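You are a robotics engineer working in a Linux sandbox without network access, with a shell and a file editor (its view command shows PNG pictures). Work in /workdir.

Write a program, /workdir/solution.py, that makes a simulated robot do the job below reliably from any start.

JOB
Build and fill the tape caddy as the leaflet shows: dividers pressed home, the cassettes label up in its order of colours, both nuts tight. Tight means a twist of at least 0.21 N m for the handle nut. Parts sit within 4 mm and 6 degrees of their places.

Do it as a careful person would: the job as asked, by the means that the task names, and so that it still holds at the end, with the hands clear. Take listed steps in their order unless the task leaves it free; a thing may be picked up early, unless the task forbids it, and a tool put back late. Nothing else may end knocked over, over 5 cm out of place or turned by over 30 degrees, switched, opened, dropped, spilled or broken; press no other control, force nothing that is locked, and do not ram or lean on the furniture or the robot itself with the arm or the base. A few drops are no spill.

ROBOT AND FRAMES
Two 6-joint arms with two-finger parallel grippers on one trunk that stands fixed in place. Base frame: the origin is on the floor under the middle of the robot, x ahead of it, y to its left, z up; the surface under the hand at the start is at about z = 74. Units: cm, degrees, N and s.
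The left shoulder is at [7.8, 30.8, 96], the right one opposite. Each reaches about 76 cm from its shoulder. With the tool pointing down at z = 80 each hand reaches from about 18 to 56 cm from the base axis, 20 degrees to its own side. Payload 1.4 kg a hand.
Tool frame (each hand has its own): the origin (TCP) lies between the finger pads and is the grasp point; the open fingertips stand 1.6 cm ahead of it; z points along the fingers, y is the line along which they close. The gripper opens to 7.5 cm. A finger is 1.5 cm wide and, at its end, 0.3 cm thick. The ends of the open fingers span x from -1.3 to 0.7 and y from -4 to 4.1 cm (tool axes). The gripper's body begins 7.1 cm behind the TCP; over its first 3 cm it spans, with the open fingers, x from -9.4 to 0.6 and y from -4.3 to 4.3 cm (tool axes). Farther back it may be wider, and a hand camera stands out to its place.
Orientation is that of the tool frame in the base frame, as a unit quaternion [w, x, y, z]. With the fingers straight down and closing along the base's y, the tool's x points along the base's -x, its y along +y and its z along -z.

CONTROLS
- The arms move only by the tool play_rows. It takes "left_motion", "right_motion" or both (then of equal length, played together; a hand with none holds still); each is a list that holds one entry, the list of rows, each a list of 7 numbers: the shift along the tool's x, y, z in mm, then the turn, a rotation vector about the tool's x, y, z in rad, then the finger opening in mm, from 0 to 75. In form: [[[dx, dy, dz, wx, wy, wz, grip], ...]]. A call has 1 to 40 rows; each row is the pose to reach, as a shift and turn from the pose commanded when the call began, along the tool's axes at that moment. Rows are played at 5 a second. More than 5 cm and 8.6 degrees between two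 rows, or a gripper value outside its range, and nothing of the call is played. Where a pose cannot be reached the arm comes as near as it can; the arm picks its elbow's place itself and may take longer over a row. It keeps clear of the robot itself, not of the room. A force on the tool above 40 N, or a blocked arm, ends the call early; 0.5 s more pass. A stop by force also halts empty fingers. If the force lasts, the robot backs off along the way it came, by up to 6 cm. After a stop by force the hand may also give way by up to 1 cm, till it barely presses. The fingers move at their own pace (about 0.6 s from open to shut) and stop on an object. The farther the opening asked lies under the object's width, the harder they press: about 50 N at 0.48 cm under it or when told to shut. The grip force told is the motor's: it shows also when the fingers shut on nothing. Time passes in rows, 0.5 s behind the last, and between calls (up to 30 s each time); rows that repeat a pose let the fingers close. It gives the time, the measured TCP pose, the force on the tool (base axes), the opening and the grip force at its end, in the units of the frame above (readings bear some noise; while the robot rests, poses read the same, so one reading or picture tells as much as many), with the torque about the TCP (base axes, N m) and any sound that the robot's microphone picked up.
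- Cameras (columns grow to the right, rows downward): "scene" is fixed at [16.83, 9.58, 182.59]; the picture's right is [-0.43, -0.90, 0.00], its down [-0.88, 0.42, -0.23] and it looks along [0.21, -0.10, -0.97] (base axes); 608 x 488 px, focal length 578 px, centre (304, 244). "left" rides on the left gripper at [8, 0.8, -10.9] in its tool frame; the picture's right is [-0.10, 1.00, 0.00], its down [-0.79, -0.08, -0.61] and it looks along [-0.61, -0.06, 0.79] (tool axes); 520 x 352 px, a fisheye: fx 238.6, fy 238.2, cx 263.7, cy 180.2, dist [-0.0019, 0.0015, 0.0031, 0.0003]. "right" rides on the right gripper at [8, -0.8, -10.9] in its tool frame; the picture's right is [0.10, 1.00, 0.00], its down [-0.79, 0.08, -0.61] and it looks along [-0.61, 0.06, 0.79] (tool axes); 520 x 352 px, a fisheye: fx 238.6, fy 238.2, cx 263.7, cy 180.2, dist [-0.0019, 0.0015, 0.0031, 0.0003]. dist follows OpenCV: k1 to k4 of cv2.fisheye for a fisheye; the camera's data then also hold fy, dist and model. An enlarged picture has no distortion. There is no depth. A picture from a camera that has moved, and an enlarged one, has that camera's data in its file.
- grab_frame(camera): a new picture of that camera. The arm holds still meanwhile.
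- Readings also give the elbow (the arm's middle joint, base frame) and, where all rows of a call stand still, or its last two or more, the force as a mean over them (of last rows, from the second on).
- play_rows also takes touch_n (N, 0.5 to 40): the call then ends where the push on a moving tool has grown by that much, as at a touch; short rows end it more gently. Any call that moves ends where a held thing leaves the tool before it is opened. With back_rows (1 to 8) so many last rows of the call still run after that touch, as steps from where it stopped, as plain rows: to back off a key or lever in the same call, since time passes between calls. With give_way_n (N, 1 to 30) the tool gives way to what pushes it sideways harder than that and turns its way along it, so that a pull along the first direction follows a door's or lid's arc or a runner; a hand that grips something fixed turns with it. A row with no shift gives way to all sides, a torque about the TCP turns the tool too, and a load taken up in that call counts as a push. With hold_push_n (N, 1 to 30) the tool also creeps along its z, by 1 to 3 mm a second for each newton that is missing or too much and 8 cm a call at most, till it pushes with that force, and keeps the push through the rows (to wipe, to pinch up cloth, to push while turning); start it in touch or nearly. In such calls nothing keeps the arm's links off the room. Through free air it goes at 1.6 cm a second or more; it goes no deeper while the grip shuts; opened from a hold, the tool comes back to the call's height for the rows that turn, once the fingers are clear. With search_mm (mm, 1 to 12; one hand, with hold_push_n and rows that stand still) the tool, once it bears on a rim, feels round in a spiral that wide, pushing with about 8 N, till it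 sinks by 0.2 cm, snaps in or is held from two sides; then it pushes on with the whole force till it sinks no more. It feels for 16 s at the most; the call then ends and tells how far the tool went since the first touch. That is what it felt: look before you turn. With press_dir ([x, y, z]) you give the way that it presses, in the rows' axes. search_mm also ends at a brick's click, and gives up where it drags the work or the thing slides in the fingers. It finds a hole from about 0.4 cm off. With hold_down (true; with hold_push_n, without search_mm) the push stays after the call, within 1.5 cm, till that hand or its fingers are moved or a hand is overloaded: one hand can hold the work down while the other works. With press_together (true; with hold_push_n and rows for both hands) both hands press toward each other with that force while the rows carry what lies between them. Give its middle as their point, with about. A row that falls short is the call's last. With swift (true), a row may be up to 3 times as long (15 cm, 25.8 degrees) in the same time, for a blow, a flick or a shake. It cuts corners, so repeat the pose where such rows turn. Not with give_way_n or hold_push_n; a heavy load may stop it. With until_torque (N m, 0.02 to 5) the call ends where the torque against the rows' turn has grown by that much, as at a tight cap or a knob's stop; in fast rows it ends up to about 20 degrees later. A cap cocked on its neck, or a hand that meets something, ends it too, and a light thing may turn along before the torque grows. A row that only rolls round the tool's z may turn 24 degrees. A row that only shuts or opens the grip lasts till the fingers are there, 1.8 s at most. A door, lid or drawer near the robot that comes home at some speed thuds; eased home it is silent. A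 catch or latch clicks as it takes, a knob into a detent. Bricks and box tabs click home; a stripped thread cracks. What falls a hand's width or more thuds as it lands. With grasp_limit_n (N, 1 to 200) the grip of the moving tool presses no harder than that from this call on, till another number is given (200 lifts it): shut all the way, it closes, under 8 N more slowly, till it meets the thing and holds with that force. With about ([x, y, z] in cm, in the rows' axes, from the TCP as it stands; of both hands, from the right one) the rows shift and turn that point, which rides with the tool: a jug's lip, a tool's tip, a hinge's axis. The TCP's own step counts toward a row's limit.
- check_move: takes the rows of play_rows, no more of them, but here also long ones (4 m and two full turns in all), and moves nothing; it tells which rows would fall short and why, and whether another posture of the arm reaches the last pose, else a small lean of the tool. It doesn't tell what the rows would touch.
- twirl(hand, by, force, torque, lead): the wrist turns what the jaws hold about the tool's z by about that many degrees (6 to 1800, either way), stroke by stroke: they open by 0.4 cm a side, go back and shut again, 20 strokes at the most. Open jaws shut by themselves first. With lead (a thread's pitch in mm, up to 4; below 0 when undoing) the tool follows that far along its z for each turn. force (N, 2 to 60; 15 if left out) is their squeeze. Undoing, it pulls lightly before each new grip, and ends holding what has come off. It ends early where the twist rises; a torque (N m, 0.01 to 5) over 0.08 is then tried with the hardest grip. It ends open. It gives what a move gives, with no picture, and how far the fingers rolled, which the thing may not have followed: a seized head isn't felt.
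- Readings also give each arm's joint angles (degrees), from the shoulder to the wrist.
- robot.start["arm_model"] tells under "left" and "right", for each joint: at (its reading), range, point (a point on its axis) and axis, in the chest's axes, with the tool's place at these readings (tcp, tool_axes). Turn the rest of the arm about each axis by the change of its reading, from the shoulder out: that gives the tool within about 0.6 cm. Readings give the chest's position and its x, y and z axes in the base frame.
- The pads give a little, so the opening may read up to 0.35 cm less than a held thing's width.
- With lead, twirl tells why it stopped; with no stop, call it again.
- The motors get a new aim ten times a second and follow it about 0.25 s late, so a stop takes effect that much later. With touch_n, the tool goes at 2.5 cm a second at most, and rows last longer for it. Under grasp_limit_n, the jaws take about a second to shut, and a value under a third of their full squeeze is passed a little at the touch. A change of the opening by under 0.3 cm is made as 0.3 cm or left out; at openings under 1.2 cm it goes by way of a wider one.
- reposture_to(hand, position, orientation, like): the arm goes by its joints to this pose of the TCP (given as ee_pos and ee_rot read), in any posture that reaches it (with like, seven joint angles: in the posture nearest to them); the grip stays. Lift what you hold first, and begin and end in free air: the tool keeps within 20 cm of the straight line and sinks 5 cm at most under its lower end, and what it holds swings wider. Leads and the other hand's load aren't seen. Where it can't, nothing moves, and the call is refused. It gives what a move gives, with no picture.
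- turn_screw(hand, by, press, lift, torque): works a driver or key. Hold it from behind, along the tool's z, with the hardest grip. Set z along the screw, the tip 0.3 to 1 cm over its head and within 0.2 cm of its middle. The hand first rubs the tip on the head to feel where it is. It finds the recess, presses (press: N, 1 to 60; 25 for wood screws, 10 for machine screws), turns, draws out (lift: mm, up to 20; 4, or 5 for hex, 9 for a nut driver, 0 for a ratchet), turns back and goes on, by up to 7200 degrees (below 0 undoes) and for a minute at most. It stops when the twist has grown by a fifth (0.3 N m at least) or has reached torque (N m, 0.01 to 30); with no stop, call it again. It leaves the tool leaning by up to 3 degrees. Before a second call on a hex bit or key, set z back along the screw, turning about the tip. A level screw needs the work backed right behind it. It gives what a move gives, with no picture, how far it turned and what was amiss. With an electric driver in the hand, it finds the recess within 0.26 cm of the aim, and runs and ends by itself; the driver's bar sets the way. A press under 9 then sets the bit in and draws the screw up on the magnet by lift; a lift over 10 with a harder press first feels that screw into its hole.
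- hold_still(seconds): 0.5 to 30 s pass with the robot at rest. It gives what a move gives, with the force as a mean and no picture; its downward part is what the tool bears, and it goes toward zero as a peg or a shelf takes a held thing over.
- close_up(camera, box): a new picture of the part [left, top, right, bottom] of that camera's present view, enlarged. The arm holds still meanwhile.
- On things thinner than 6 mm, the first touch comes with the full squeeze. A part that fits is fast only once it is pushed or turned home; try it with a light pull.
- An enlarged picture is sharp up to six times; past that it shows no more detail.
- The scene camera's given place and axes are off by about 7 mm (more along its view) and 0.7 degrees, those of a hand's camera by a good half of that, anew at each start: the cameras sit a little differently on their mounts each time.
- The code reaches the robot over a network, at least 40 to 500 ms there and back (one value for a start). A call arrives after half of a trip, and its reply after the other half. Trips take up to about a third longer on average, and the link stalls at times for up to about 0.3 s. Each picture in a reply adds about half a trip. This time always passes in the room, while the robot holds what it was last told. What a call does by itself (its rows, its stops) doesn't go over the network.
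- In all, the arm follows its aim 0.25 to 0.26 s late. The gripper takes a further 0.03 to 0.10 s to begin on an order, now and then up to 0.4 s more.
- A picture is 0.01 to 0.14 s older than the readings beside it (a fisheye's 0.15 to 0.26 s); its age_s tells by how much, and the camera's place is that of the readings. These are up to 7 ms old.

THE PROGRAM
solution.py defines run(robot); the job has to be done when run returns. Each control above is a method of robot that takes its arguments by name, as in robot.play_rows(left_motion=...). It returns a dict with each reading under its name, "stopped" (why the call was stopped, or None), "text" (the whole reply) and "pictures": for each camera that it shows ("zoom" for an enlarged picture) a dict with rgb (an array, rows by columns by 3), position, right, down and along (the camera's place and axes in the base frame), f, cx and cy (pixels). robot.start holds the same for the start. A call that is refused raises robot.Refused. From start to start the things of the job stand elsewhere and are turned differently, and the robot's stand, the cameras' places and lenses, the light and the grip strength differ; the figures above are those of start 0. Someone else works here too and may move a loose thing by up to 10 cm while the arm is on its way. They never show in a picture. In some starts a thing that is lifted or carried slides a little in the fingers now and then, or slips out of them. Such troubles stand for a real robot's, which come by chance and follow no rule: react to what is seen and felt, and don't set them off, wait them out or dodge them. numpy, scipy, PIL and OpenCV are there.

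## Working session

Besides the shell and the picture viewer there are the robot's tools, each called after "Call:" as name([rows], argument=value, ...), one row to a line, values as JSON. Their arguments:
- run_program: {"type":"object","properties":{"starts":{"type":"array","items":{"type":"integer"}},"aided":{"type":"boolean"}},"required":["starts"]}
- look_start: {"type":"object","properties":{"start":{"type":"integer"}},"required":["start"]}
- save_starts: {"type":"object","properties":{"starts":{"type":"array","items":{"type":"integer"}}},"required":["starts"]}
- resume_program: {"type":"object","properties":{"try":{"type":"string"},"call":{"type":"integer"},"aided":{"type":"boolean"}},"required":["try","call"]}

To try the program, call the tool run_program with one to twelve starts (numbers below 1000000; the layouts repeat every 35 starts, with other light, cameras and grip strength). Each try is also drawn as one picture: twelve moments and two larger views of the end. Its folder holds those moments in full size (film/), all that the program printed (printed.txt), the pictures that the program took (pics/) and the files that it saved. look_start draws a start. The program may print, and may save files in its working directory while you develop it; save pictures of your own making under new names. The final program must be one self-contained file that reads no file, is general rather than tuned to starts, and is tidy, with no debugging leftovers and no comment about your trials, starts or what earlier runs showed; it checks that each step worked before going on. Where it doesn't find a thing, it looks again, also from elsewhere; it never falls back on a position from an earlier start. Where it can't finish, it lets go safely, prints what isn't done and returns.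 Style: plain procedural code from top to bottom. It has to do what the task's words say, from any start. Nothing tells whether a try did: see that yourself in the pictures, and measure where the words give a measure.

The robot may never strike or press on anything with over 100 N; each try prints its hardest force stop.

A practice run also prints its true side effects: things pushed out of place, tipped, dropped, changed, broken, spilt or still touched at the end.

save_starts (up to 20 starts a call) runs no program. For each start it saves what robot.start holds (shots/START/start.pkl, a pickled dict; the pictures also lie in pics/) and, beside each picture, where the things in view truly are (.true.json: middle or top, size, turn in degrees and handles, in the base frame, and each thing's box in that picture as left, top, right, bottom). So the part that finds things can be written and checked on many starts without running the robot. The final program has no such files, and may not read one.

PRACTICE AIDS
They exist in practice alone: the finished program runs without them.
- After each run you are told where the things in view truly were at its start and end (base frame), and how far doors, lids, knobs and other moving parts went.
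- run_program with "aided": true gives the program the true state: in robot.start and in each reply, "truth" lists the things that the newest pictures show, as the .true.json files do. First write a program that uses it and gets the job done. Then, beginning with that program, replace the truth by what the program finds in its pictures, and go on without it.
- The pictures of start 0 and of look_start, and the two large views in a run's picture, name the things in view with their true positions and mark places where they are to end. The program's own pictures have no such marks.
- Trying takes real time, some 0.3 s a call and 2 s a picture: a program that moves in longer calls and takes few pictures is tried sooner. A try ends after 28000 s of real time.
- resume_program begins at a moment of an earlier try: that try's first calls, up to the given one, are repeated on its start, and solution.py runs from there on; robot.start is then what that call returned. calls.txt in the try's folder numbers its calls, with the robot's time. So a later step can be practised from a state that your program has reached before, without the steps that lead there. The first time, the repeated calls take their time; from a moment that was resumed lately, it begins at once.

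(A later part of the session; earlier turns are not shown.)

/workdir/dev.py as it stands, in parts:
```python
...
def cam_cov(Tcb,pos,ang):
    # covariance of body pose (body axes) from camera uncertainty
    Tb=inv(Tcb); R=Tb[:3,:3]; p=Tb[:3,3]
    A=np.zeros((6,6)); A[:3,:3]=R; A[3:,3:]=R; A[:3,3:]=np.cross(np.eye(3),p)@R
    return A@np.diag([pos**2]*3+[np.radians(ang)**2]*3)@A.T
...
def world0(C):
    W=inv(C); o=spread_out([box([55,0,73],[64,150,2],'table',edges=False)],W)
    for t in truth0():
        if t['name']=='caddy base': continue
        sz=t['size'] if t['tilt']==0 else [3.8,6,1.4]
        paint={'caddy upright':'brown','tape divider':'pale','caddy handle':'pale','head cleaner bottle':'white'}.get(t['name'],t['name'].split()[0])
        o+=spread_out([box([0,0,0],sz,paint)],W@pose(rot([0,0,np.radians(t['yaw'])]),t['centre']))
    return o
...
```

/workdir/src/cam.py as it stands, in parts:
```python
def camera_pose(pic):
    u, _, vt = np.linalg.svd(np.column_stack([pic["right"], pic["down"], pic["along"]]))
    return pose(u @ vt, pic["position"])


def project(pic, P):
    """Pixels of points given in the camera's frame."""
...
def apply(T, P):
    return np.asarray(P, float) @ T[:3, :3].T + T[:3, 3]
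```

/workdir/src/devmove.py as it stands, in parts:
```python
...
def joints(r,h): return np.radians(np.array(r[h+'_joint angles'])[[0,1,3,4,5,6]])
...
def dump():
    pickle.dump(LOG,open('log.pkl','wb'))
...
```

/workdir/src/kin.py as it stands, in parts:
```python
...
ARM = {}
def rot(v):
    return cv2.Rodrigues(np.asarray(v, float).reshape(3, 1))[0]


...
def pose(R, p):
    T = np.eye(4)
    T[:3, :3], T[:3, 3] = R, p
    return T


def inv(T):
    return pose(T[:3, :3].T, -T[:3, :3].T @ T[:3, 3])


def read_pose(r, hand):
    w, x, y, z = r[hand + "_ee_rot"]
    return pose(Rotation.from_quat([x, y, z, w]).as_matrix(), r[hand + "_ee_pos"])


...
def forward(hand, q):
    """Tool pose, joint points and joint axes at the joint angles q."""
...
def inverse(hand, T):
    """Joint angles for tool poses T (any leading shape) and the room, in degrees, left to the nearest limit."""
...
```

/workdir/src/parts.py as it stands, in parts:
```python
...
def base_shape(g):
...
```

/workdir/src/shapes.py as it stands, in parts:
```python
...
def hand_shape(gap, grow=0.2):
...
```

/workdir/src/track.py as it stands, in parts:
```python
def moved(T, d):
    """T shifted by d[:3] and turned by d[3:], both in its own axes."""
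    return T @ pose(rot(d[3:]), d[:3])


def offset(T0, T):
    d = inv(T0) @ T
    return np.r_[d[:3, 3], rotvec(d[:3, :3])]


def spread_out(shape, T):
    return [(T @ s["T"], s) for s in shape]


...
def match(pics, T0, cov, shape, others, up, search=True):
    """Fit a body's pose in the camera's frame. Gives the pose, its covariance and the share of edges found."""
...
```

View /workdir/v/a.png

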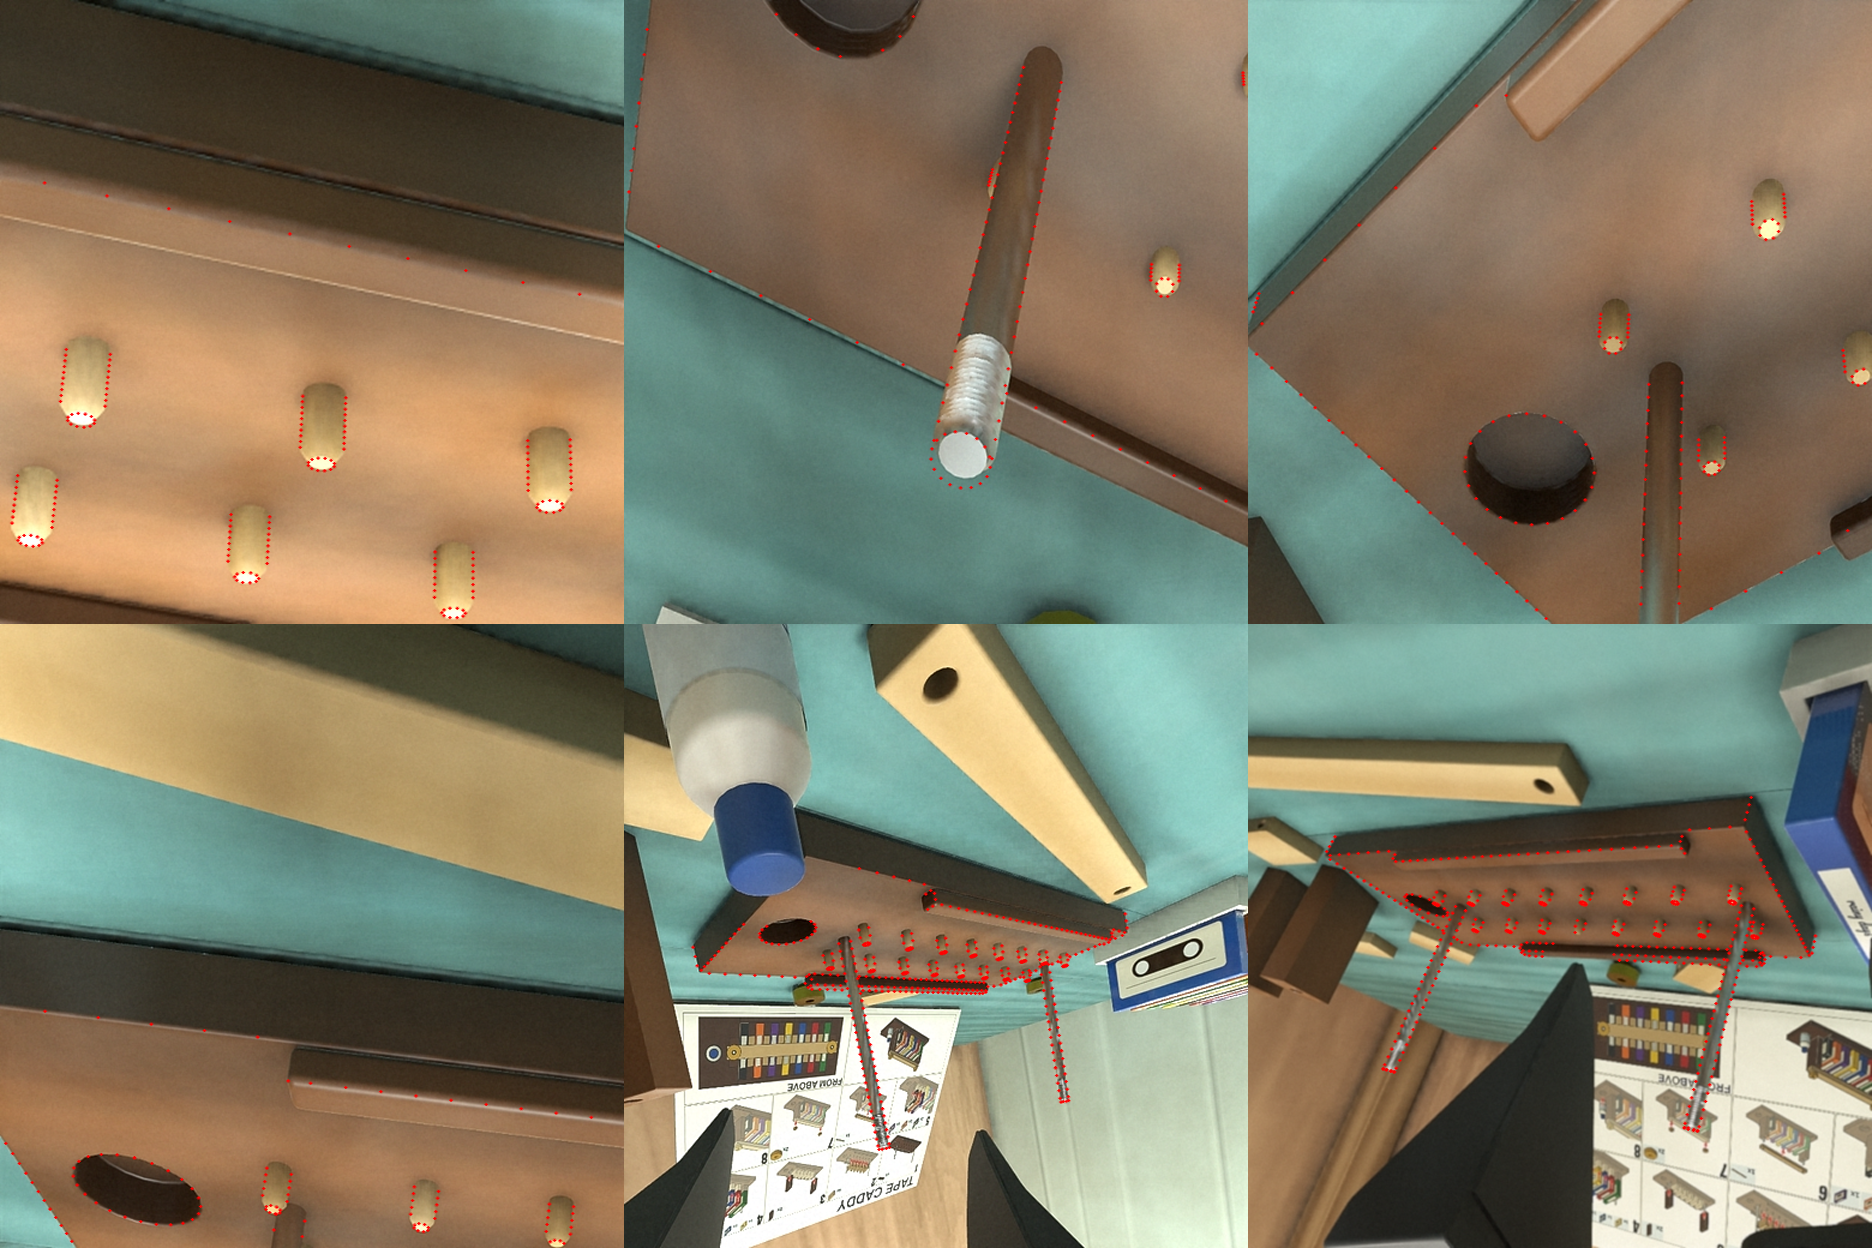

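```bash
cd /workdir && cat > t3.py <<'EOF'
exec(open('dev.py').read())
L=pickle.load(open('runs/007_start0/log.pkl','rb')); B=L[-1]['B']; L=L[:-1]
G2,res=pickle.load(open('v/res2.pkl','rb'))
G.update(G2); G.update(plate=2.0,mid=-2.4,pitch=3.35,rod=12.025,dy=1.9,dyu=1.9,dr=0.3,dh=0.9,th=0.2,tip=0.18,rr=0.375,rail=0.9,rail_w=1.0,rail_l=22,rail_y=6.1,rx=13.7,rad=1.62,bev=0.02,rbev=0.2)
shape=base_shape(G)+[box([0,0,-1],[150,100,2],'table',edges=False)]
for off in (0,-0.5):
  out=[];D=[]
  for i,T in res:
    e=L[2*i+1]; C=camera_pose(e['pic']); C1=B@inv(T)
    oth=world0(C1)[1:]+spread_out(hand_shape(7.5,0.5),inv(C)@read_pose(e['r'],e['cam']))
    pz,pf=({**x['pic'],'cx':x['pic']['cx']+off,'cy':x['pic']['cy']+off} for x in (e,L[2*i]))
    T1,c1,s1,n1=match([pz],T,cam_cov(T,1,2),shape,oth,inv(C1)[:3,2],False)
    T2,c2,s2,n2=match([pf],T1,cam_cov(T,1,2),shape,oth,inv(C1)[:3,2],False)
    # mean pixel difference
    X=np.array([[0,0,2.],[8,0,2],[-8,0,2]])
    D.append(np.r_[(project(pf,apply(T2,X))-project(pf,apply(T1,X))).mean(0),np.degrees(offset(inv(T1),inv(T2))[3:]),offset(inv(T1),inv(T2))[:3],s1,s2])
    out.append(dict(h=e['cam'],r=e['r'],C=B@inv(T1),Cr=C,cov=c1,T=T1,i=i))
  print(off,np.median(D,0),np.std(D,0))
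pickle.dump(out,open('v/res3.pkl','wb'))
print(np.sqrt(np.diag(out[5]['cov'])))
EOF
python3 t3.py; cat > t4.py <<'EOF'
exec(open('dev.py').read())
from scipy.optimize import least_squares
out=pickle.load(open('v/res3.pkl','rb'))
def torques(h,q):
    T,P,A=forward(h,q)
    m=[(P[1]*.5+P[2]*.5,1.0,2),(P[2]*.5+P[3]*.5,0.9,3),(P[3]*.3+P[4]*.7,0.45,4),(apply(T,[-4.4,0,-15]),0.4,5),(apply(T,[-4.0,0,-9]),0.7,6)]
    tau=np.zeros(6)
    for c,w,k in m:
        for j in range(k): tau[j]+=A[j]@np.cross(c-P[j],[0,0,-9.81*w])/100
    return tau
for h in ('right','left'):
    V=[o for o in out if o['h']==h]
    mount=inv(read_pose(V[0]['r'],h))@V[0]['Cr']
    Q=[joints(o['r'],h) for o in V]; TAU=[torques(h,q) for q in Q]
    def model(x,k,mode):
        dq=x[:6].copy()
        if mode>0: dq=dq+x[12:18]*TAU[k]
        if mode>1: dq=dq+x[18:24]*np.tanh(TAU[k]/0.1)*[0,0,0,1,1,1]
        return moved(forward(h,Q[k]+np.radians(dq))[0]@mount,x[6:12]*[1,1,1,.01745,.01745,.01745])
    for mode in range(3):
        def f(x):
            r=[offset(model(x,k,mode),o['C'])*[10,10,10,573,573,573] for k,o in enumerate(V)]
            return np.r_[np.concatenate(r)*np.tile([1,1,1,.5,.5,.5],len(V)),x[6:9]/.3,x[9:12]/.3,x[:6]/3,x[12:]/3]
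        s=least_squares(f,np.zeros(24),loss='soft_l1')
        r=np.array([offset(model(s.x,k,mode),o['C'])*[10,10,10,57.3,57.3,57.3] for k,o in enumerate(V)])
        print(h,mode,'rms mm/deg',r.std(0),'\n   off',s.x[:6],'mount',s.x[6:12],'\n   comp',s.x[12:18],'back',s.x[18:])
    # per-view joint residuals
    M=moved(mount,s.x[6:12]*[1,1,1,.01745,.01745,.01745])
    for k,o in enumerate(V[:14]):
        print(np.degrees(Q[k]).round(0),np.degrees(inverse(h,o['C']@inv(M))[0]-Q[k]).round(2),TAU[k].round(2))
EOF
python3 t4.py
```

```text
0 [-0.429 -0.086 -0.139  0.085 -0.019  0.028 -0.065 -0.036  0.873  0.811] [0.258 0.237 0.371 0.223 0.304 0.168 0.285 0.152 0.054 0.078]
-0.5 [-0.154  0.166 -0.114  0.004 -0.022  0.031 -0.07  -0.059  0.875  0.811] [0.237 0.255 0.369 0.222 0.308 0.167 0.279 0.155 0.053 0.078]
[0.042 0.025 0.027 0.002 0.001 0.001]
right 0 rms mm/deg [0.917 0.954 0.738 0.195 0.159 0.159] 
   off [-0.408  0.503 -0.794  1.394 -1.156 -2.175] mount [ 0.133 -0.526  0.212 -0.319 -0.084 -0.127] 
   comp [0. 0. 0. 0. 0. 0.] back [0. 0. 0. 0. 0. 0.]
right 1 rms mm/deg [0.587 0.936 0.664 0.16  0.153 0.115] 
   off [-0.377  0.469 -1.76   1.208 -0.994 -2.118] mount [ 0.129 -0.541  0.203 -0.3   -0.051 -0.097] 
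   comp [-0.     0.006  0.176  0.28  -0.735  0.568] back [0. 0. 0. 0. 0. 0.]
right 2 rms mm/deg [0.547 0.919 0.651 0.151 0.155 0.119] 
   off [-0.374  0.509 -1.64   1.167 -0.977 -2.115] mount [ 0.132 -0.538  0.201 -0.306 -0.049 -0.096] 
   comp [ 0.    -0.     0.154  0.108 -0.551  0.024] back [ 0.     0.     0.     0.164 -0.065  0.246]
[ 27.  -9. 107.  71.  85. -50.] [-0.4   0.3  -0.44  1.17 -0.6  -2.  ] [0.   4.12 5.33 0.4  0.03 0.  ]
[ -6. -18. 158.  -6.  49. -13.] [-0.15  1.28 -0.74  0.58 -1.28 -2.03] [ 0.    2.75  5.09  1.13  0.26 -0.01]
[ -8.   5. 102.  80.  67. -69.] [-0.38  0.53 -0.85  0.95 -1.27 -2.21] [ 0.    5.55  4.83 -0.1   0.2  -0.01]
[ 32. -14. 122.  48. 105.  21.] [-0.28  0.64 -1.03  1.73 -0.91 -2.01] [ 0.    3.83  5.67  0.74 -0.13  0.  ]
[-26.  -9. 115.  60.  55. -36.] [-0.27  0.58 -0.79  1.32 -1.42 -2.07] [ 0.    4.24  5.38  0.44  0.31 -0.01]
[-19.  -3. 119.  42.  63. -10.] [-0.5   0.46 -0.85  1.44 -1.41 -1.98] [ 0.    5.15  5.49  0.66  0.25 -0.01]
[  8. -10. 111.  62.  72.  11.] [-0.34  0.57 -1.11  1.65 -0.94 -2.08] [ 0.    4.13  5.5   0.56  0.17 -0.01]
[ 32.   1. 112.  50.  99.  57.] [-0.44  0.64 -0.84  1.33 -1.02 -2.34] [ 0.    5.57  5.48  0.59 -0.07 -0.  ]
[-10.  23.  77.  65.  61. -56.] [-0.36  0.72 -1.36  1.81 -1.2  -2.06] [ 0.    8.42  5.45  0.51  0.26 -0.  ]
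[35. 31. 74. 77. 84. 37.] [-0.46  0.78 -1.3   1.43 -0.62 -2.02] [ 0.    8.95  4.97  0.03  0.07 -0.  ]
[  4.  10.  99.  39.  75. -74.] [-0.3   0.6  -1.02  1.7  -0.93 -2.06] [0.   7.22 5.85 0.93 0.11 0.01]
[  1.  10. 111.  54.  64. -93.] [-0.26  0.59 -0.97  1.44 -0.98 -2.15] [0.   6.32 4.97 0.25 0.24 0.  ]
[ 35.   2. 107.  52.  97. -48.] [-0.39  0.5  -0.69  1.49 -0.74 -2.11] [ 0.    5.81  5.56  0.63 -0.09  0.01]
[-13.  11. 113.  35.  71. -34.] [-0.35  0.5  -1.06  1.58 -1.29 -2.04] [ 0.    6.78  5.29  0.65  0.16 -0.  ]
left 0 rms mm/deg [2.36  2.977 1.77  0.176 0.174 0.25 ] 
   off [ 0.88  -1.569  1.718 -2.964  2.114  0.2  ] mount [-0.394  0.022 -0.229 -0.075  0.397  0.439] 
   comp [0. 0. 0. 0. 0. 0.] back [0. 0. 0. 0. 0. 0.]
left 1 rms mm/deg [2.549 2.154 1.569 0.126 0.145 0.182] 
   off [ 0.748 -2.536  3.522 -2.959  2.108  0.077] mount [-0.428 -0.148 -0.062 -0.104  0.343  0.4  ] 
   comp [ 0.     0.123 -0.408  1.146  0.155  0.297] back [0. 0. 0. 0. 0. 0.]
left 2 rms mm/deg [2.544 2.153 1.562 0.127 0.144 0.182] 
   off [ 0.749 -2.521  3.535 -2.949  2.104  0.081] mount [-0.427 -0.151 -0.061 -0.109  0.347  0.403] 
   comp [ 0.     0.121 -0.412  1.12   0.292  0.033] back [-0.    -0.     0.     0.022 -0.037  0.341]
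[ 11. -46. 150.  27.  84.  -6.] [ 0.27 -2.51 -0.03 -0.25  1.59 -0.21] [0.   0.75 6.22 1.27 0.04 0.  ]
[ 14. -14. 155.   1.  64. -41.] [ 1.72 -2.11  0.65 -1.55  2.91  0.82] [0.   3.17 4.97 1.03 0.19 0.  ]
[-11.  27.  87.  58.  36. -78.] [ 0.76 -1.87  1.86 -2.77  2.24  0.2 ] [ 0.    8.66  5.17  0.31  0.46 -0.  ]
[-16.  16. 111.  36.  42. -74.] [ 0.78 -1.75  1.53 -2.45  2.01  0.08] [0.   7.18 5.14 0.56 0.4  0.  ]
[  7. -11. 144.  20.  69.   1.] [ 0.27 -2.15  1.17 -1.6   1.93 -0.23] [ 0.    3.67  5.17  0.82  0.19 -0.01]
[-14.  -6. 110.  48.  58. -44.] [ 0.03 -1.6   0.67 -1.46  1.69 -0.54] [ 0.    4.93  5.77  0.82  0.26 -0.  ]
[ 52.  -4. 120.  30. 111.  25.] [ 1.51 -1.34  0.44 -1.38  2.67  0.61] [ 0.    5.28  5.79  0.96 -0.17  0.  ]
[  3.  11.  88.  67.  62. -34.] [ 0.67 -1.78  1.57 -2.65  2.22  0.1 ] [ 0.    6.86  5.41  0.48  0.25 -0.01]
[-2. 23. 91. 83. 81. 19.] [ 0.   -2.65  3.64 -4.23  1.97 -0.87] [ 0.    7.5   4.52 -0.36  0.1  -0.  ]
[ 34.  -9. 117.  50.  98.   5.] [ 1.28 -1.58  0.6  -1.61  2.4   0.77] [ 0.    4.44  5.61  0.68 -0.08  0.  ]
[ 12.  -1. 115.  42.  55. -24.] [ 1.03 -1.78  1.32 -2.64  2.44  0.43] [ 0.    5.44  5.56  0.69  0.3  -0.01]
[ 21.  -8. 108.  56. 103.   3.] [ 0.66 -2.47  1.78 -2.33  1.96  0.09] [ 0.    4.62  5.67  0.73 -0.12  0.  ]
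[-15.  23.  78.  76.  42. -80.] [ 0.45 -1.83  1.81 -2.62  2.19 -0.19] [ 0.    8.12  5.14  0.19  0.42 -0.  ]
[-14.  -2. 126.  51.  76.  -7.] [-0.79 -1.61  1.63 -2.54  1.44 -1.35] [ 0.    4.65  4.9   0.25  0.13 -0.01]
```

```bash
cd /workdir && cat > t5.py <<'EOF'
exec(open('t4.py').read().split("for h in ('right','left')")[0])
L=pickle.load(open('runs/007_start0/log.pkl','rb'))[:-1]
for h in ('right','left'):
    V=[o for o in out if o['h']==h and o['i'] not in (0,30)]
    mount=inv(read_pose(V[0]['r'],h))@V[0]['Cr']
    Q=[joints(o['r'],h) for o in V]; TAU=[torques(h,q) for q in Q]
    DQ=[np.degrees(joints(o['r'],h)-joints(L[2*o['i']-2]['r'],h)) for o in V]
    def model(x,k,mode):
        dq=x[:6].copy()
        if mode>0: dq=dq+x[12:18]*TAU[k]
        if mode>1: dq=dq+x[18:24]*np.tanh(DQ[k]/2)
        if mode>2: dq=dq+x[24:30]*np.sin(Q[k])+x[30:36]*np.cos(Q[k])
        return moved(forward(h,Q[k]+np.radians(dq))[0]@mount,x[6:12]*[1,1,1,.01745,.01745,.01745])
    for mode in range(1,4):
        def f(x):
            r=[offset(model(x,k,mode),o['C'])*[10,10,10,573,573,573] for k,o in enumerate(V)]
            return np.r_[np.concatenate(r)*np.tile([1,1,1,.5,.5,.5],len(V)),x[6:9]/.3,x[9:12]/.3,x[:6]/3,x[12:]/1]
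        s=least_squares(f,np.zeros(36),loss='soft_l1')
        r=np.array([offset(model(s.x,k,mode),o['C'])*[10,10,10,57.3,57.3,57.3] for k,o in enumerate(V)])
        print(h,mode,'rms mm/deg',r.std(0),'\n   off',s.x[:6],'mount',s.x[6:12],'\n   comp',s.x[12:18],'dir',s.x[18:24],'\n  ',s.x[24:])
    M=moved(mount,s.x[6:12]*[1,1,1,.01745,.01745,.01745])
    if h=='left':
      for k,o in enumerate(V):
        print(DQ[k].round(0),np.degrees(inverse(h,o['C']@inv(M))[0]-Q[k]).round(2),r[k].round(1))
EOF
python3 t5.py
```

```text
right 1 rms mm/deg [0.573 0.931 0.671 0.146 0.149 0.117] 
   off [-0.373  0.508 -1.728  1.195 -1.023 -2.157] mount [ 0.083 -0.518  0.204 -0.254 -0.04  -0.075] 
   comp [-0.     0.003  0.172  0.281 -0.578  0.064] dir [0. 0. 0. 0. 0. 0.] 
   [0. 0. 0. 0. 0. 0. 0. 0. 0. 0. 0. 0.]
right 2 rms mm/deg [0.556 0.87  0.537 0.148 0.129 0.124] 
   off [-0.359  0.605 -1.784  1.197 -1.026 -2.138] mount [ 0.099 -0.529  0.183 -0.251 -0.038 -0.078] 
   comp [ 0.    -0.007  0.174  0.262 -0.584  0.067] dir [-0.104  0.006 -0.015 -0.027 -0.009 -0.046] 
   [0. 0. 0. 0. 0. 0. 0. 0. 0. 0. 0. 0.]
right 3 rms mm/deg [0.471 0.744 0.497 0.14  0.136 0.126] 
   off [-0.205  0.872 -1.578  0.525 -0.992 -2.29 ] mount [ 0.112 -0.531  0.191 -0.215 -0.024 -0.071] 
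   comp [ 0.    -0.098  0.16   0.426  0.286  0.029] dir [-0.102 -0.015 -0.027 -0.038 -0.011 -0.039] 
   [-0.02   0.818 -0.253  0.659 -0.025 -0.096 -0.186  0.236 -0.143  0.18  -0.529  0.146]
left 1 rms mm/deg [2.546 2.172 1.571 0.124 0.146 0.181] 
   off [ 0.749 -2.53   3.454 -2.962  2.11   0.077] mount [-0.428 -0.143 -0.065 -0.101  0.342  0.399] 
   comp [ 0.     0.122 -0.393  1.123  0.138  0.034] dir [0. 0. 0. 0. 0. 0.] 
   [0. 0. 0. 0. 0. 0. 0. 0. 0. 0. 0. 0.]
left 2 rms mm/deg [2.502 2.045 1.479 0.138 0.129 0.176] 
   off [ 0.799 -2.517  4.189 -3.193  2.118  0.113] mount [-0.403 -0.093 -0.106 -0.075  0.386  0.435] 
   comp [-0.     0.127 -0.511  1.288 -0.064  0.026] dir [ 0.009 -0.108 -0.098  0.061 -0.07  -0.047] 
   [0. 0. 0. 0. 0. 0. 0. 0. 0. 0. 0. 0.]
left 3 rms mm/deg [2.028 1.283 1.293 0.143 0.187 0.154] 
   off [ 0.997 -2.269  5.562 -3.382  2.63   0.096] mount [-0.316 -0.072 -0.075 -0.092  0.41   0.426] 
   comp [ 0.     0.126 -0.856  1.779 -0.057  0.084] dir [-0.056 -0.075 -0.01   0.047 -0.095 -0.094] 
   [ 0.612 -0.79   0.991  0.013 -0.372  0.185 -0.178 -0.343  0.531 -0.226 -0.383  0.237]
[ 5. 13. -4. -2. -4. 16.] [ 0.7  -2.55  0.19 -0.45  1.86  0.03] [-0.   0.9 -2.5  0.1 -0.3 -0.2]
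[  3.  32.   5. -26. -20. -35.] [ 1.88 -2.08  0.93 -1.87  2.96  0.91] [-0.4  2.1  2.8  0.1  0.   0.2]
[-26.  41. -67.  56. -28. -37.] [ 0.78 -2.04  2.3  -2.98  2.22  0.14] [-0.4  0.3  0.   0.   0.  -0. ]
[ -4. -12.  23. -22.   7.   4.] [ 0.81 -1.83  1.87 -2.66  1.99  0.04] [ 0.   0.2  0.6 -0.   0.  -0. ]
[ 23. -27.  33. -16.  27.  75.] [ 0.57 -2.21  1.36 -1.83  2.02  0.03] [ 0.7  0.2 -1.5  0.   0.1  0. ]
[-21.   5. -34.  29. -11. -44.] [ 0.14 -1.79  1.04 -1.65  1.69 -0.47] [ 2.5 -0.  -1.6 -0.2 -0.1  0.1]
[ 65.   3.  11. -19.  53.  68.] [ 1.69 -1.19  0.5  -1.58  2.72  0.73] [-2.8  0.4  1.2  0.2  0.2  0.2]
[-49.  15. -32.  37. -49. -59.] [ 0.79 -2.02  1.99 -2.85  2.2   0.19] [ 1.1 -0.1  0.1 -0.2  0.1  0.2]
[-5. 12.  3. 16. 19. 53.] [ 0.21 -2.73  3.83 -4.39  1.86 -0.68] [ 5.1 -2.4 -0.7  0.  -0.5  0. ]
[ 36. -32.  27. -32.  18. -14.] [ 1.5  -1.6   0.82 -1.79  2.43  0.95] [-1.6  2.  -0.5  0.2  0.1 -0.1]
[-22.   8.  -2.  -8. -43. -29.] [ 1.21 -1.96  1.63 -2.85  2.45  0.58] [ 0.  -0.5  1.2 -0.1  0.1  0.2]
[ 40.  -2.   2. -26.  42.  72.] [ 0.85 -2.51  2.04 -2.52  1.98  0.24] [ 0.2 -1.3 -1.4 -0.3 -0.  -0.3]
[-36.  31. -29.  19. -61. -82.] [ 0.47 -2.06  2.32 -2.82  2.17 -0.25] [-0.5  0.3 -1.8  0.   0.1  0. ]
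[  1. -25.  47. -25.  35.  73.] [-0.55 -1.74  1.87 -2.7   1.41 -1.13] [ 4.7 -0.9 -1.7  0.2 -0.5 -0.3]
[ 42. -32.  17. -27.  29.  12.] [ 1.44 -2.24 -0.02 -0.23  2.5   0.46] [ 0.   2.7 -2.4  0.2 -0.1  0. ]
[ -3.  22. -17.  19. -27.   1.] [ 1.47 -2.01  1.42 -2.35  2.58  0.65] [-1.2 -0.9  0.4  0.   0.1  0.1]
[ 38.  27. -31.   0.  48.  44.] [ 1.77 -1.01  1.   -1.93  2.73  0.73] [-3.8 -2.3 -0.   0.1  0.1  0.2]
[ -68.   -6.   11.   12.  -64. -132.] [ 1.01 -1.91  1.95 -2.74  2.26  0.43] [-1.   0.5  0.9  0.   0.1 -0.2]
[14.  0. -5. -3.  9. 40.] [ 1.03 -1.89  1.79 -2.71  2.25  0.35] [-0.6  0.2  0.8  0.   0.2  0. ]
[-28.  16.   5. -18. -30. -24.] [ 0.57 -1.77  2.   -2.74  2.01 -0.18] [ 1.4 -0.6 -0.3 -0.1 -0.1  0.2]
[  9. -10.   8.  19.  13.  16.] [ 0.57 -1.53  2.07 -3.34  1.93 -0.17] [ 1.7 -0.2  0.4 -0.  -0.1  0. ]
[ 55. -20.  24. -41.  40.  87.] [ 1.63 -1.55  1.21 -2.25  2.68  0.48] [-1.3 -1.4  1.  -0.3  0.   0.2]
[-19.  20. -50.  55.  -2. -48.] [ 1.21 -1.7   1.69 -2.59  2.28  0.65] [-0.5  0.8  0.6  0.1  0.  -0.2]
[ 30. -40.  23.   2.  38.  42.] [ 0.77 -2.13  0.52 -1.11  2.02  0.08] [ 0.2  0.7 -1.1 -0.1  0.   0. ]
[-22.  43. -24.  47. -20. -96.] [ 1.25 -2.44  2.73 -3.87  2.09  0.26] [ 0.3  2.4  1.8 -0.  -0.2 -0. ]
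[ 18.   8. -31.   9.   9.  66.] [ 0.91 -2.12  2.85 -3.92  2.15  0.38] [-0.6 -0.8  0.7  0.   0.3 -0.1]
[  4. -12.  26. -22.   3.  95.] [ 0.43 -2.74  3.56 -4.12  1.94 -0.03] [ 4.7 -1.7  0.3 -0.2 -0.2 -0.2]
```

```bash
cd /workdir && cat > t6.py <<'EOF'
exec(open('t4.py').read().split("for h in ('right','left')")[0])
L=pickle.load(open('runs/007_start0/log.pkl','rb'))[:-1]
def fk(h,q,geo):
    a=ARM[h]; T=np.eye(4)
    for p,axis,turn,g in zip(a['P'],a['A'],q-a['q'],geo):
        R=rot(axis*turn); Rg=rot(np.radians(g[3:]))
        T=T@pose(Rg,p-Rg@p+g[:3])@pose(R,p-R@p)
    return T@a['tool']
for h in ('right','left'):
    V=[o for o in out if o['h']==h and o['i'] not in (0,30)]
    mount=inv(read_pose(V[0]['r'],h))@V[0]['Cr']
    Q=[joints(o['r'],h) for o in V]; TAU=[torques(h,q) for q in Q]
    DQ=[np.degrees(joints(o['r'],h)-joints(L[2*o['i']-2]['r'],h)) for o in V]
    def model(x,k,mode):
        dq=x[:6]+x[12:18]*TAU[k]+x[18:24]*np.tanh(DQ[k]/2)
        geo=np.zeros((6,6))
        if 'b' in mode: geo[0]=x[24:30]
        if 'l' in mode: geo[1:,:3]=x[30:45].reshape(5,3)
        if 'g' in mode: dq=dq+x[45:51]*(Q[k]-np.mean(Q,0))
        C=moved(fk(h,Q[k]+np.radians(dq),geo)@mount,x[6:12]*[1,1,1,.01745,.01745,.01745])
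        if 'f' in mode: C=moved(C,np.array([0,0,x[51]*0.01*V[k]['T'][2,3],0,0,0]))
        return C
    for mode in ('b','l','g','f','bf','blg'):
        def f(x):
            r=[offset(model(x,k,mode),o['C'])*[10,10,10,573,573,573] for k,o in enumerate(V)]
            return np.r_[np.concatenate(r)*np.tile([1,1,1,.5,.5,.5],len(V)),x[6:9]/.3,x[9:12]/.3,x[:6]/3,x[12:]/1]
        s=least_squares(f,np.zeros(52),loss='soft_l1',max_nfev=15)
        r=np.array([offset(model(s.x,k,mode),o['C'])*[10,10,10,57.3,57.3,57.3] for k,o in enumerate(V)])
        x=s.x.round(2)
        print(h,mode,'rms',r.std(0).round(2),'off',x[:6],'mount',x[6:12],'\n      comp',x[13:17],'dir',x[18:24],x[24:][np.abs(s.x[24:])>1e-6])
EOF
python3 t6.py
```

```text
right b rms [0.36 0.51 0.43 0.08 0.09 0.07] off [-0.28  0.56 -0.47  1.54 -1.27 -2.06] mount [ 0.13 -0.45  0.09 -0.14 -0.05 -0.09] 
      comp [ 0.04 -0.04  0.53  0.44] dir [-0.1  -0.02 -0.01 -0.   -0.05 -0.02] [ 0.41 -0.02 -0.36  0.01 -1.   -0.03]
right l rms [0.43 0.5  0.54 0.15 0.12 0.1 ] off [-0.31 -0.42 -0.22  0.95 -1.04 -2.1 ] mount [ 0.13 -0.26 -0.12 -0.26 -0.07 -0.11] 
      comp [ 0.04  0.06  0.47 -0.54] dir [-0.1  -0.   -0.04 -0.04  0.   -0.03] [ 0.2   0.05 -0.28 -0.05 -0.01  0.    0.12  0.03  0.29  0.04  0.01  0.06  0.06 -0.06 -0.39]
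right g rms [0.48 0.77 0.51 0.14 0.13 0.13] off [-0.38  1.11 -1.89  1.08 -1.18 -2.15] mount [ 0.11 -0.54  0.19 -0.23 -0.02 -0.07] 
      comp [-0.1   0.19  0.47  0.23] dir [-0.1  -0.01 -0.03 -0.04 -0.01 -0.03] [ 0.01  0.85  0.2   0.37  0.42 -0.05]
right f rms [0.56 0.87 0.53 0.15 0.13 0.12] off [-0.36  0.6  -1.79  1.21 -1.02 -2.14] mount [ 0.1  -0.53  0.15 -0.25 -0.04 -0.08] 
      comp [-0.01  0.17  0.26 -0.58] dir [-0.1   0.01 -0.01 -0.03 -0.01 -0.05] [0.09]
right bf rms [0.36 0.51 0.43 0.08 0.09 0.07] off [-0.28  0.56 -0.48  1.55 -1.27 -2.06] mount [ 0.13 -0.46  0.05 -0.14 -0.04 -0.09] 
      comp [ 0.04 -0.04  0.53  0.45] dir [-0.1  -0.02 -0.01 -0.   -0.05 -0.02] [ 0.41 -0.02 -0.37  0.02 -1.   -0.03  0.11]
right blg rms [0.35 0.43 0.41 0.08 0.08 0.07] off [-0.27  0.46  0.23  0.9  -1.33 -2.03] mount [ 0.15 -0.27 -0.13 -0.15 -0.04 -0.09] 
      comp [ 0.02 -0.02  0.6   0.61] dir [-0.11 -0.02 -0.01 -0.01 -0.05 -0.02] [ 0.31 -0.08 -0.13 -0.03 -0.99 -0.03  0.06  0.04 -0.14  0.05  0.04  0.02  0.08  0.05  0.16 -0.    0.03  0.08  0.03 -0.11 -0.36  0.    0.06 -0.07  0.09  0.06 -0.02]
left b rms [0.36 0.65 0.52 0.09 0.09 0.08] off [ 0.52  0.06  0.22 -2.68  2.08 -0.09] mount [-0.04 -0.09  0.27  0.04  0.27  0.2 ] 
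      comp [ 0.06 -0.06  0.56  0.9 ] dir [-0.05 -0.07 -0.02  0.02 -0.04 -0.05] [-1.06 -0.09  0.   -0.23 -0.89 -0.06]
left l rms [1.92 0.96 1.04 0.1  0.12 0.16] off [ 0.64 -1.01 -0.41 -1.85  2.2  -0.05] mount [-0.16  0.05 -0.01 -0.13  0.3   0.28] 
      comp [ 0.07 -0.06  0.67 -0.09] dir [-0.02 -0.06  0.01  0.01 -0.07 -0.09] [-0.91 -0.4   0.21 -0.1  -0.1  -0.03  0.02 -0.05 -0.31  0.1  -0.01 -0.98  0.17 -0.18  0.45]
left g rms [1.98 1.34 1.32 0.14 0.19 0.16] off [ 0.92 -2.76  6.2  -3.51  2.2   0.21] mount [-0.33 -0.08 -0.08 -0.09  0.39  0.41] 
      comp [ 0.15 -0.86  1.75 -0.  ] dir [-0.06 -0.07  0.    0.04 -0.1  -0.09] [ 0.59 -0.97 -0.85  0.19  0.3   0.22]
left f rms [2.51 2.05 1.47 0.14 0.13 0.17] off [ 0.78 -2.51  4.18 -3.17  2.12  0.1 ] mount [-0.41 -0.1  -0.22 -0.08  0.38  0.43] 
      comp [ 0.13 -0.51  1.29 -0.05] dir [ 0.01 -0.11 -0.1   0.06 -0.07 -0.05] [0.29]
left bf rms [0.36 0.65 0.52 0.09 0.09 0.08] off [ 0.53  0.06  0.22 -2.68  2.08 -0.09] mount [-0.04 -0.09  0.28  0.04  0.27  0.2 ] 
      comp [ 0.06 -0.06  0.56  0.9 ] dir [-0.05 -0.07 -0.02  0.02 -0.04 -0.05] [-1.06 -0.09  0.   -0.23 -0.89 -0.06 -0.03]
left blg rms [0.29 0.65 0.45 0.08 0.09 0.07] off [ 0.56 -0.49 -0.55 -1.94  2.11 -0.06] mount [-0.02  0.07  0.07  0.03  0.29  0.2 ] 
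      comp [0.09 0.02 0.5  0.55] dir [-0.05 -0.07 -0.01  0.03 -0.04 -0.05] [-1.08 -0.16  0.06 -0.2  -0.91 -0.06  0.01  0.01  0.07 -0.    0.   -0.18  0.02  0.01 -0.29  0.04  0.02 -0.04  0.01  0.08 -0.18 -0.02 -0.08  0.   -0.17 -0.17  0.04]
```

```bash
cd /workdir && ls && ls src runs && wc -l src/*.py *.py
```

```text
dev.py
gridov.py
mont.py
pics
runs
shots
show_truth.py
solution.py
src
start0
t1.py
t2.py
t3.py
t4.py
t5.py
t6.py
topview.py
v
runs:
002_start0
003_start0
004_start0
005_start5
007_start0
008_start0

src:
cam.py
coll.py
devcal.py
devcal_fn.py
devmove.py
kin.py
parts.py
shapes.py
track.py
   34 src/cam.py
   58 src/coll.py
   40 src/devcal.py
   12 src/devcal_fn.py
   39 src/devmove.py
  100 src/kin.py
   20 src/parts.py
  117 src/shapes.py
  168 src/track.py
   67 dev.py
   14 gridov.py
   12 mont.py
    9 show_truth.py
  275 solution.py
   16 t1.py
   19 t2.py
   20 t3.py
   30 t4.py
   24 t5.py
   30 t6.py
   19 topview.py
 1123 total
```

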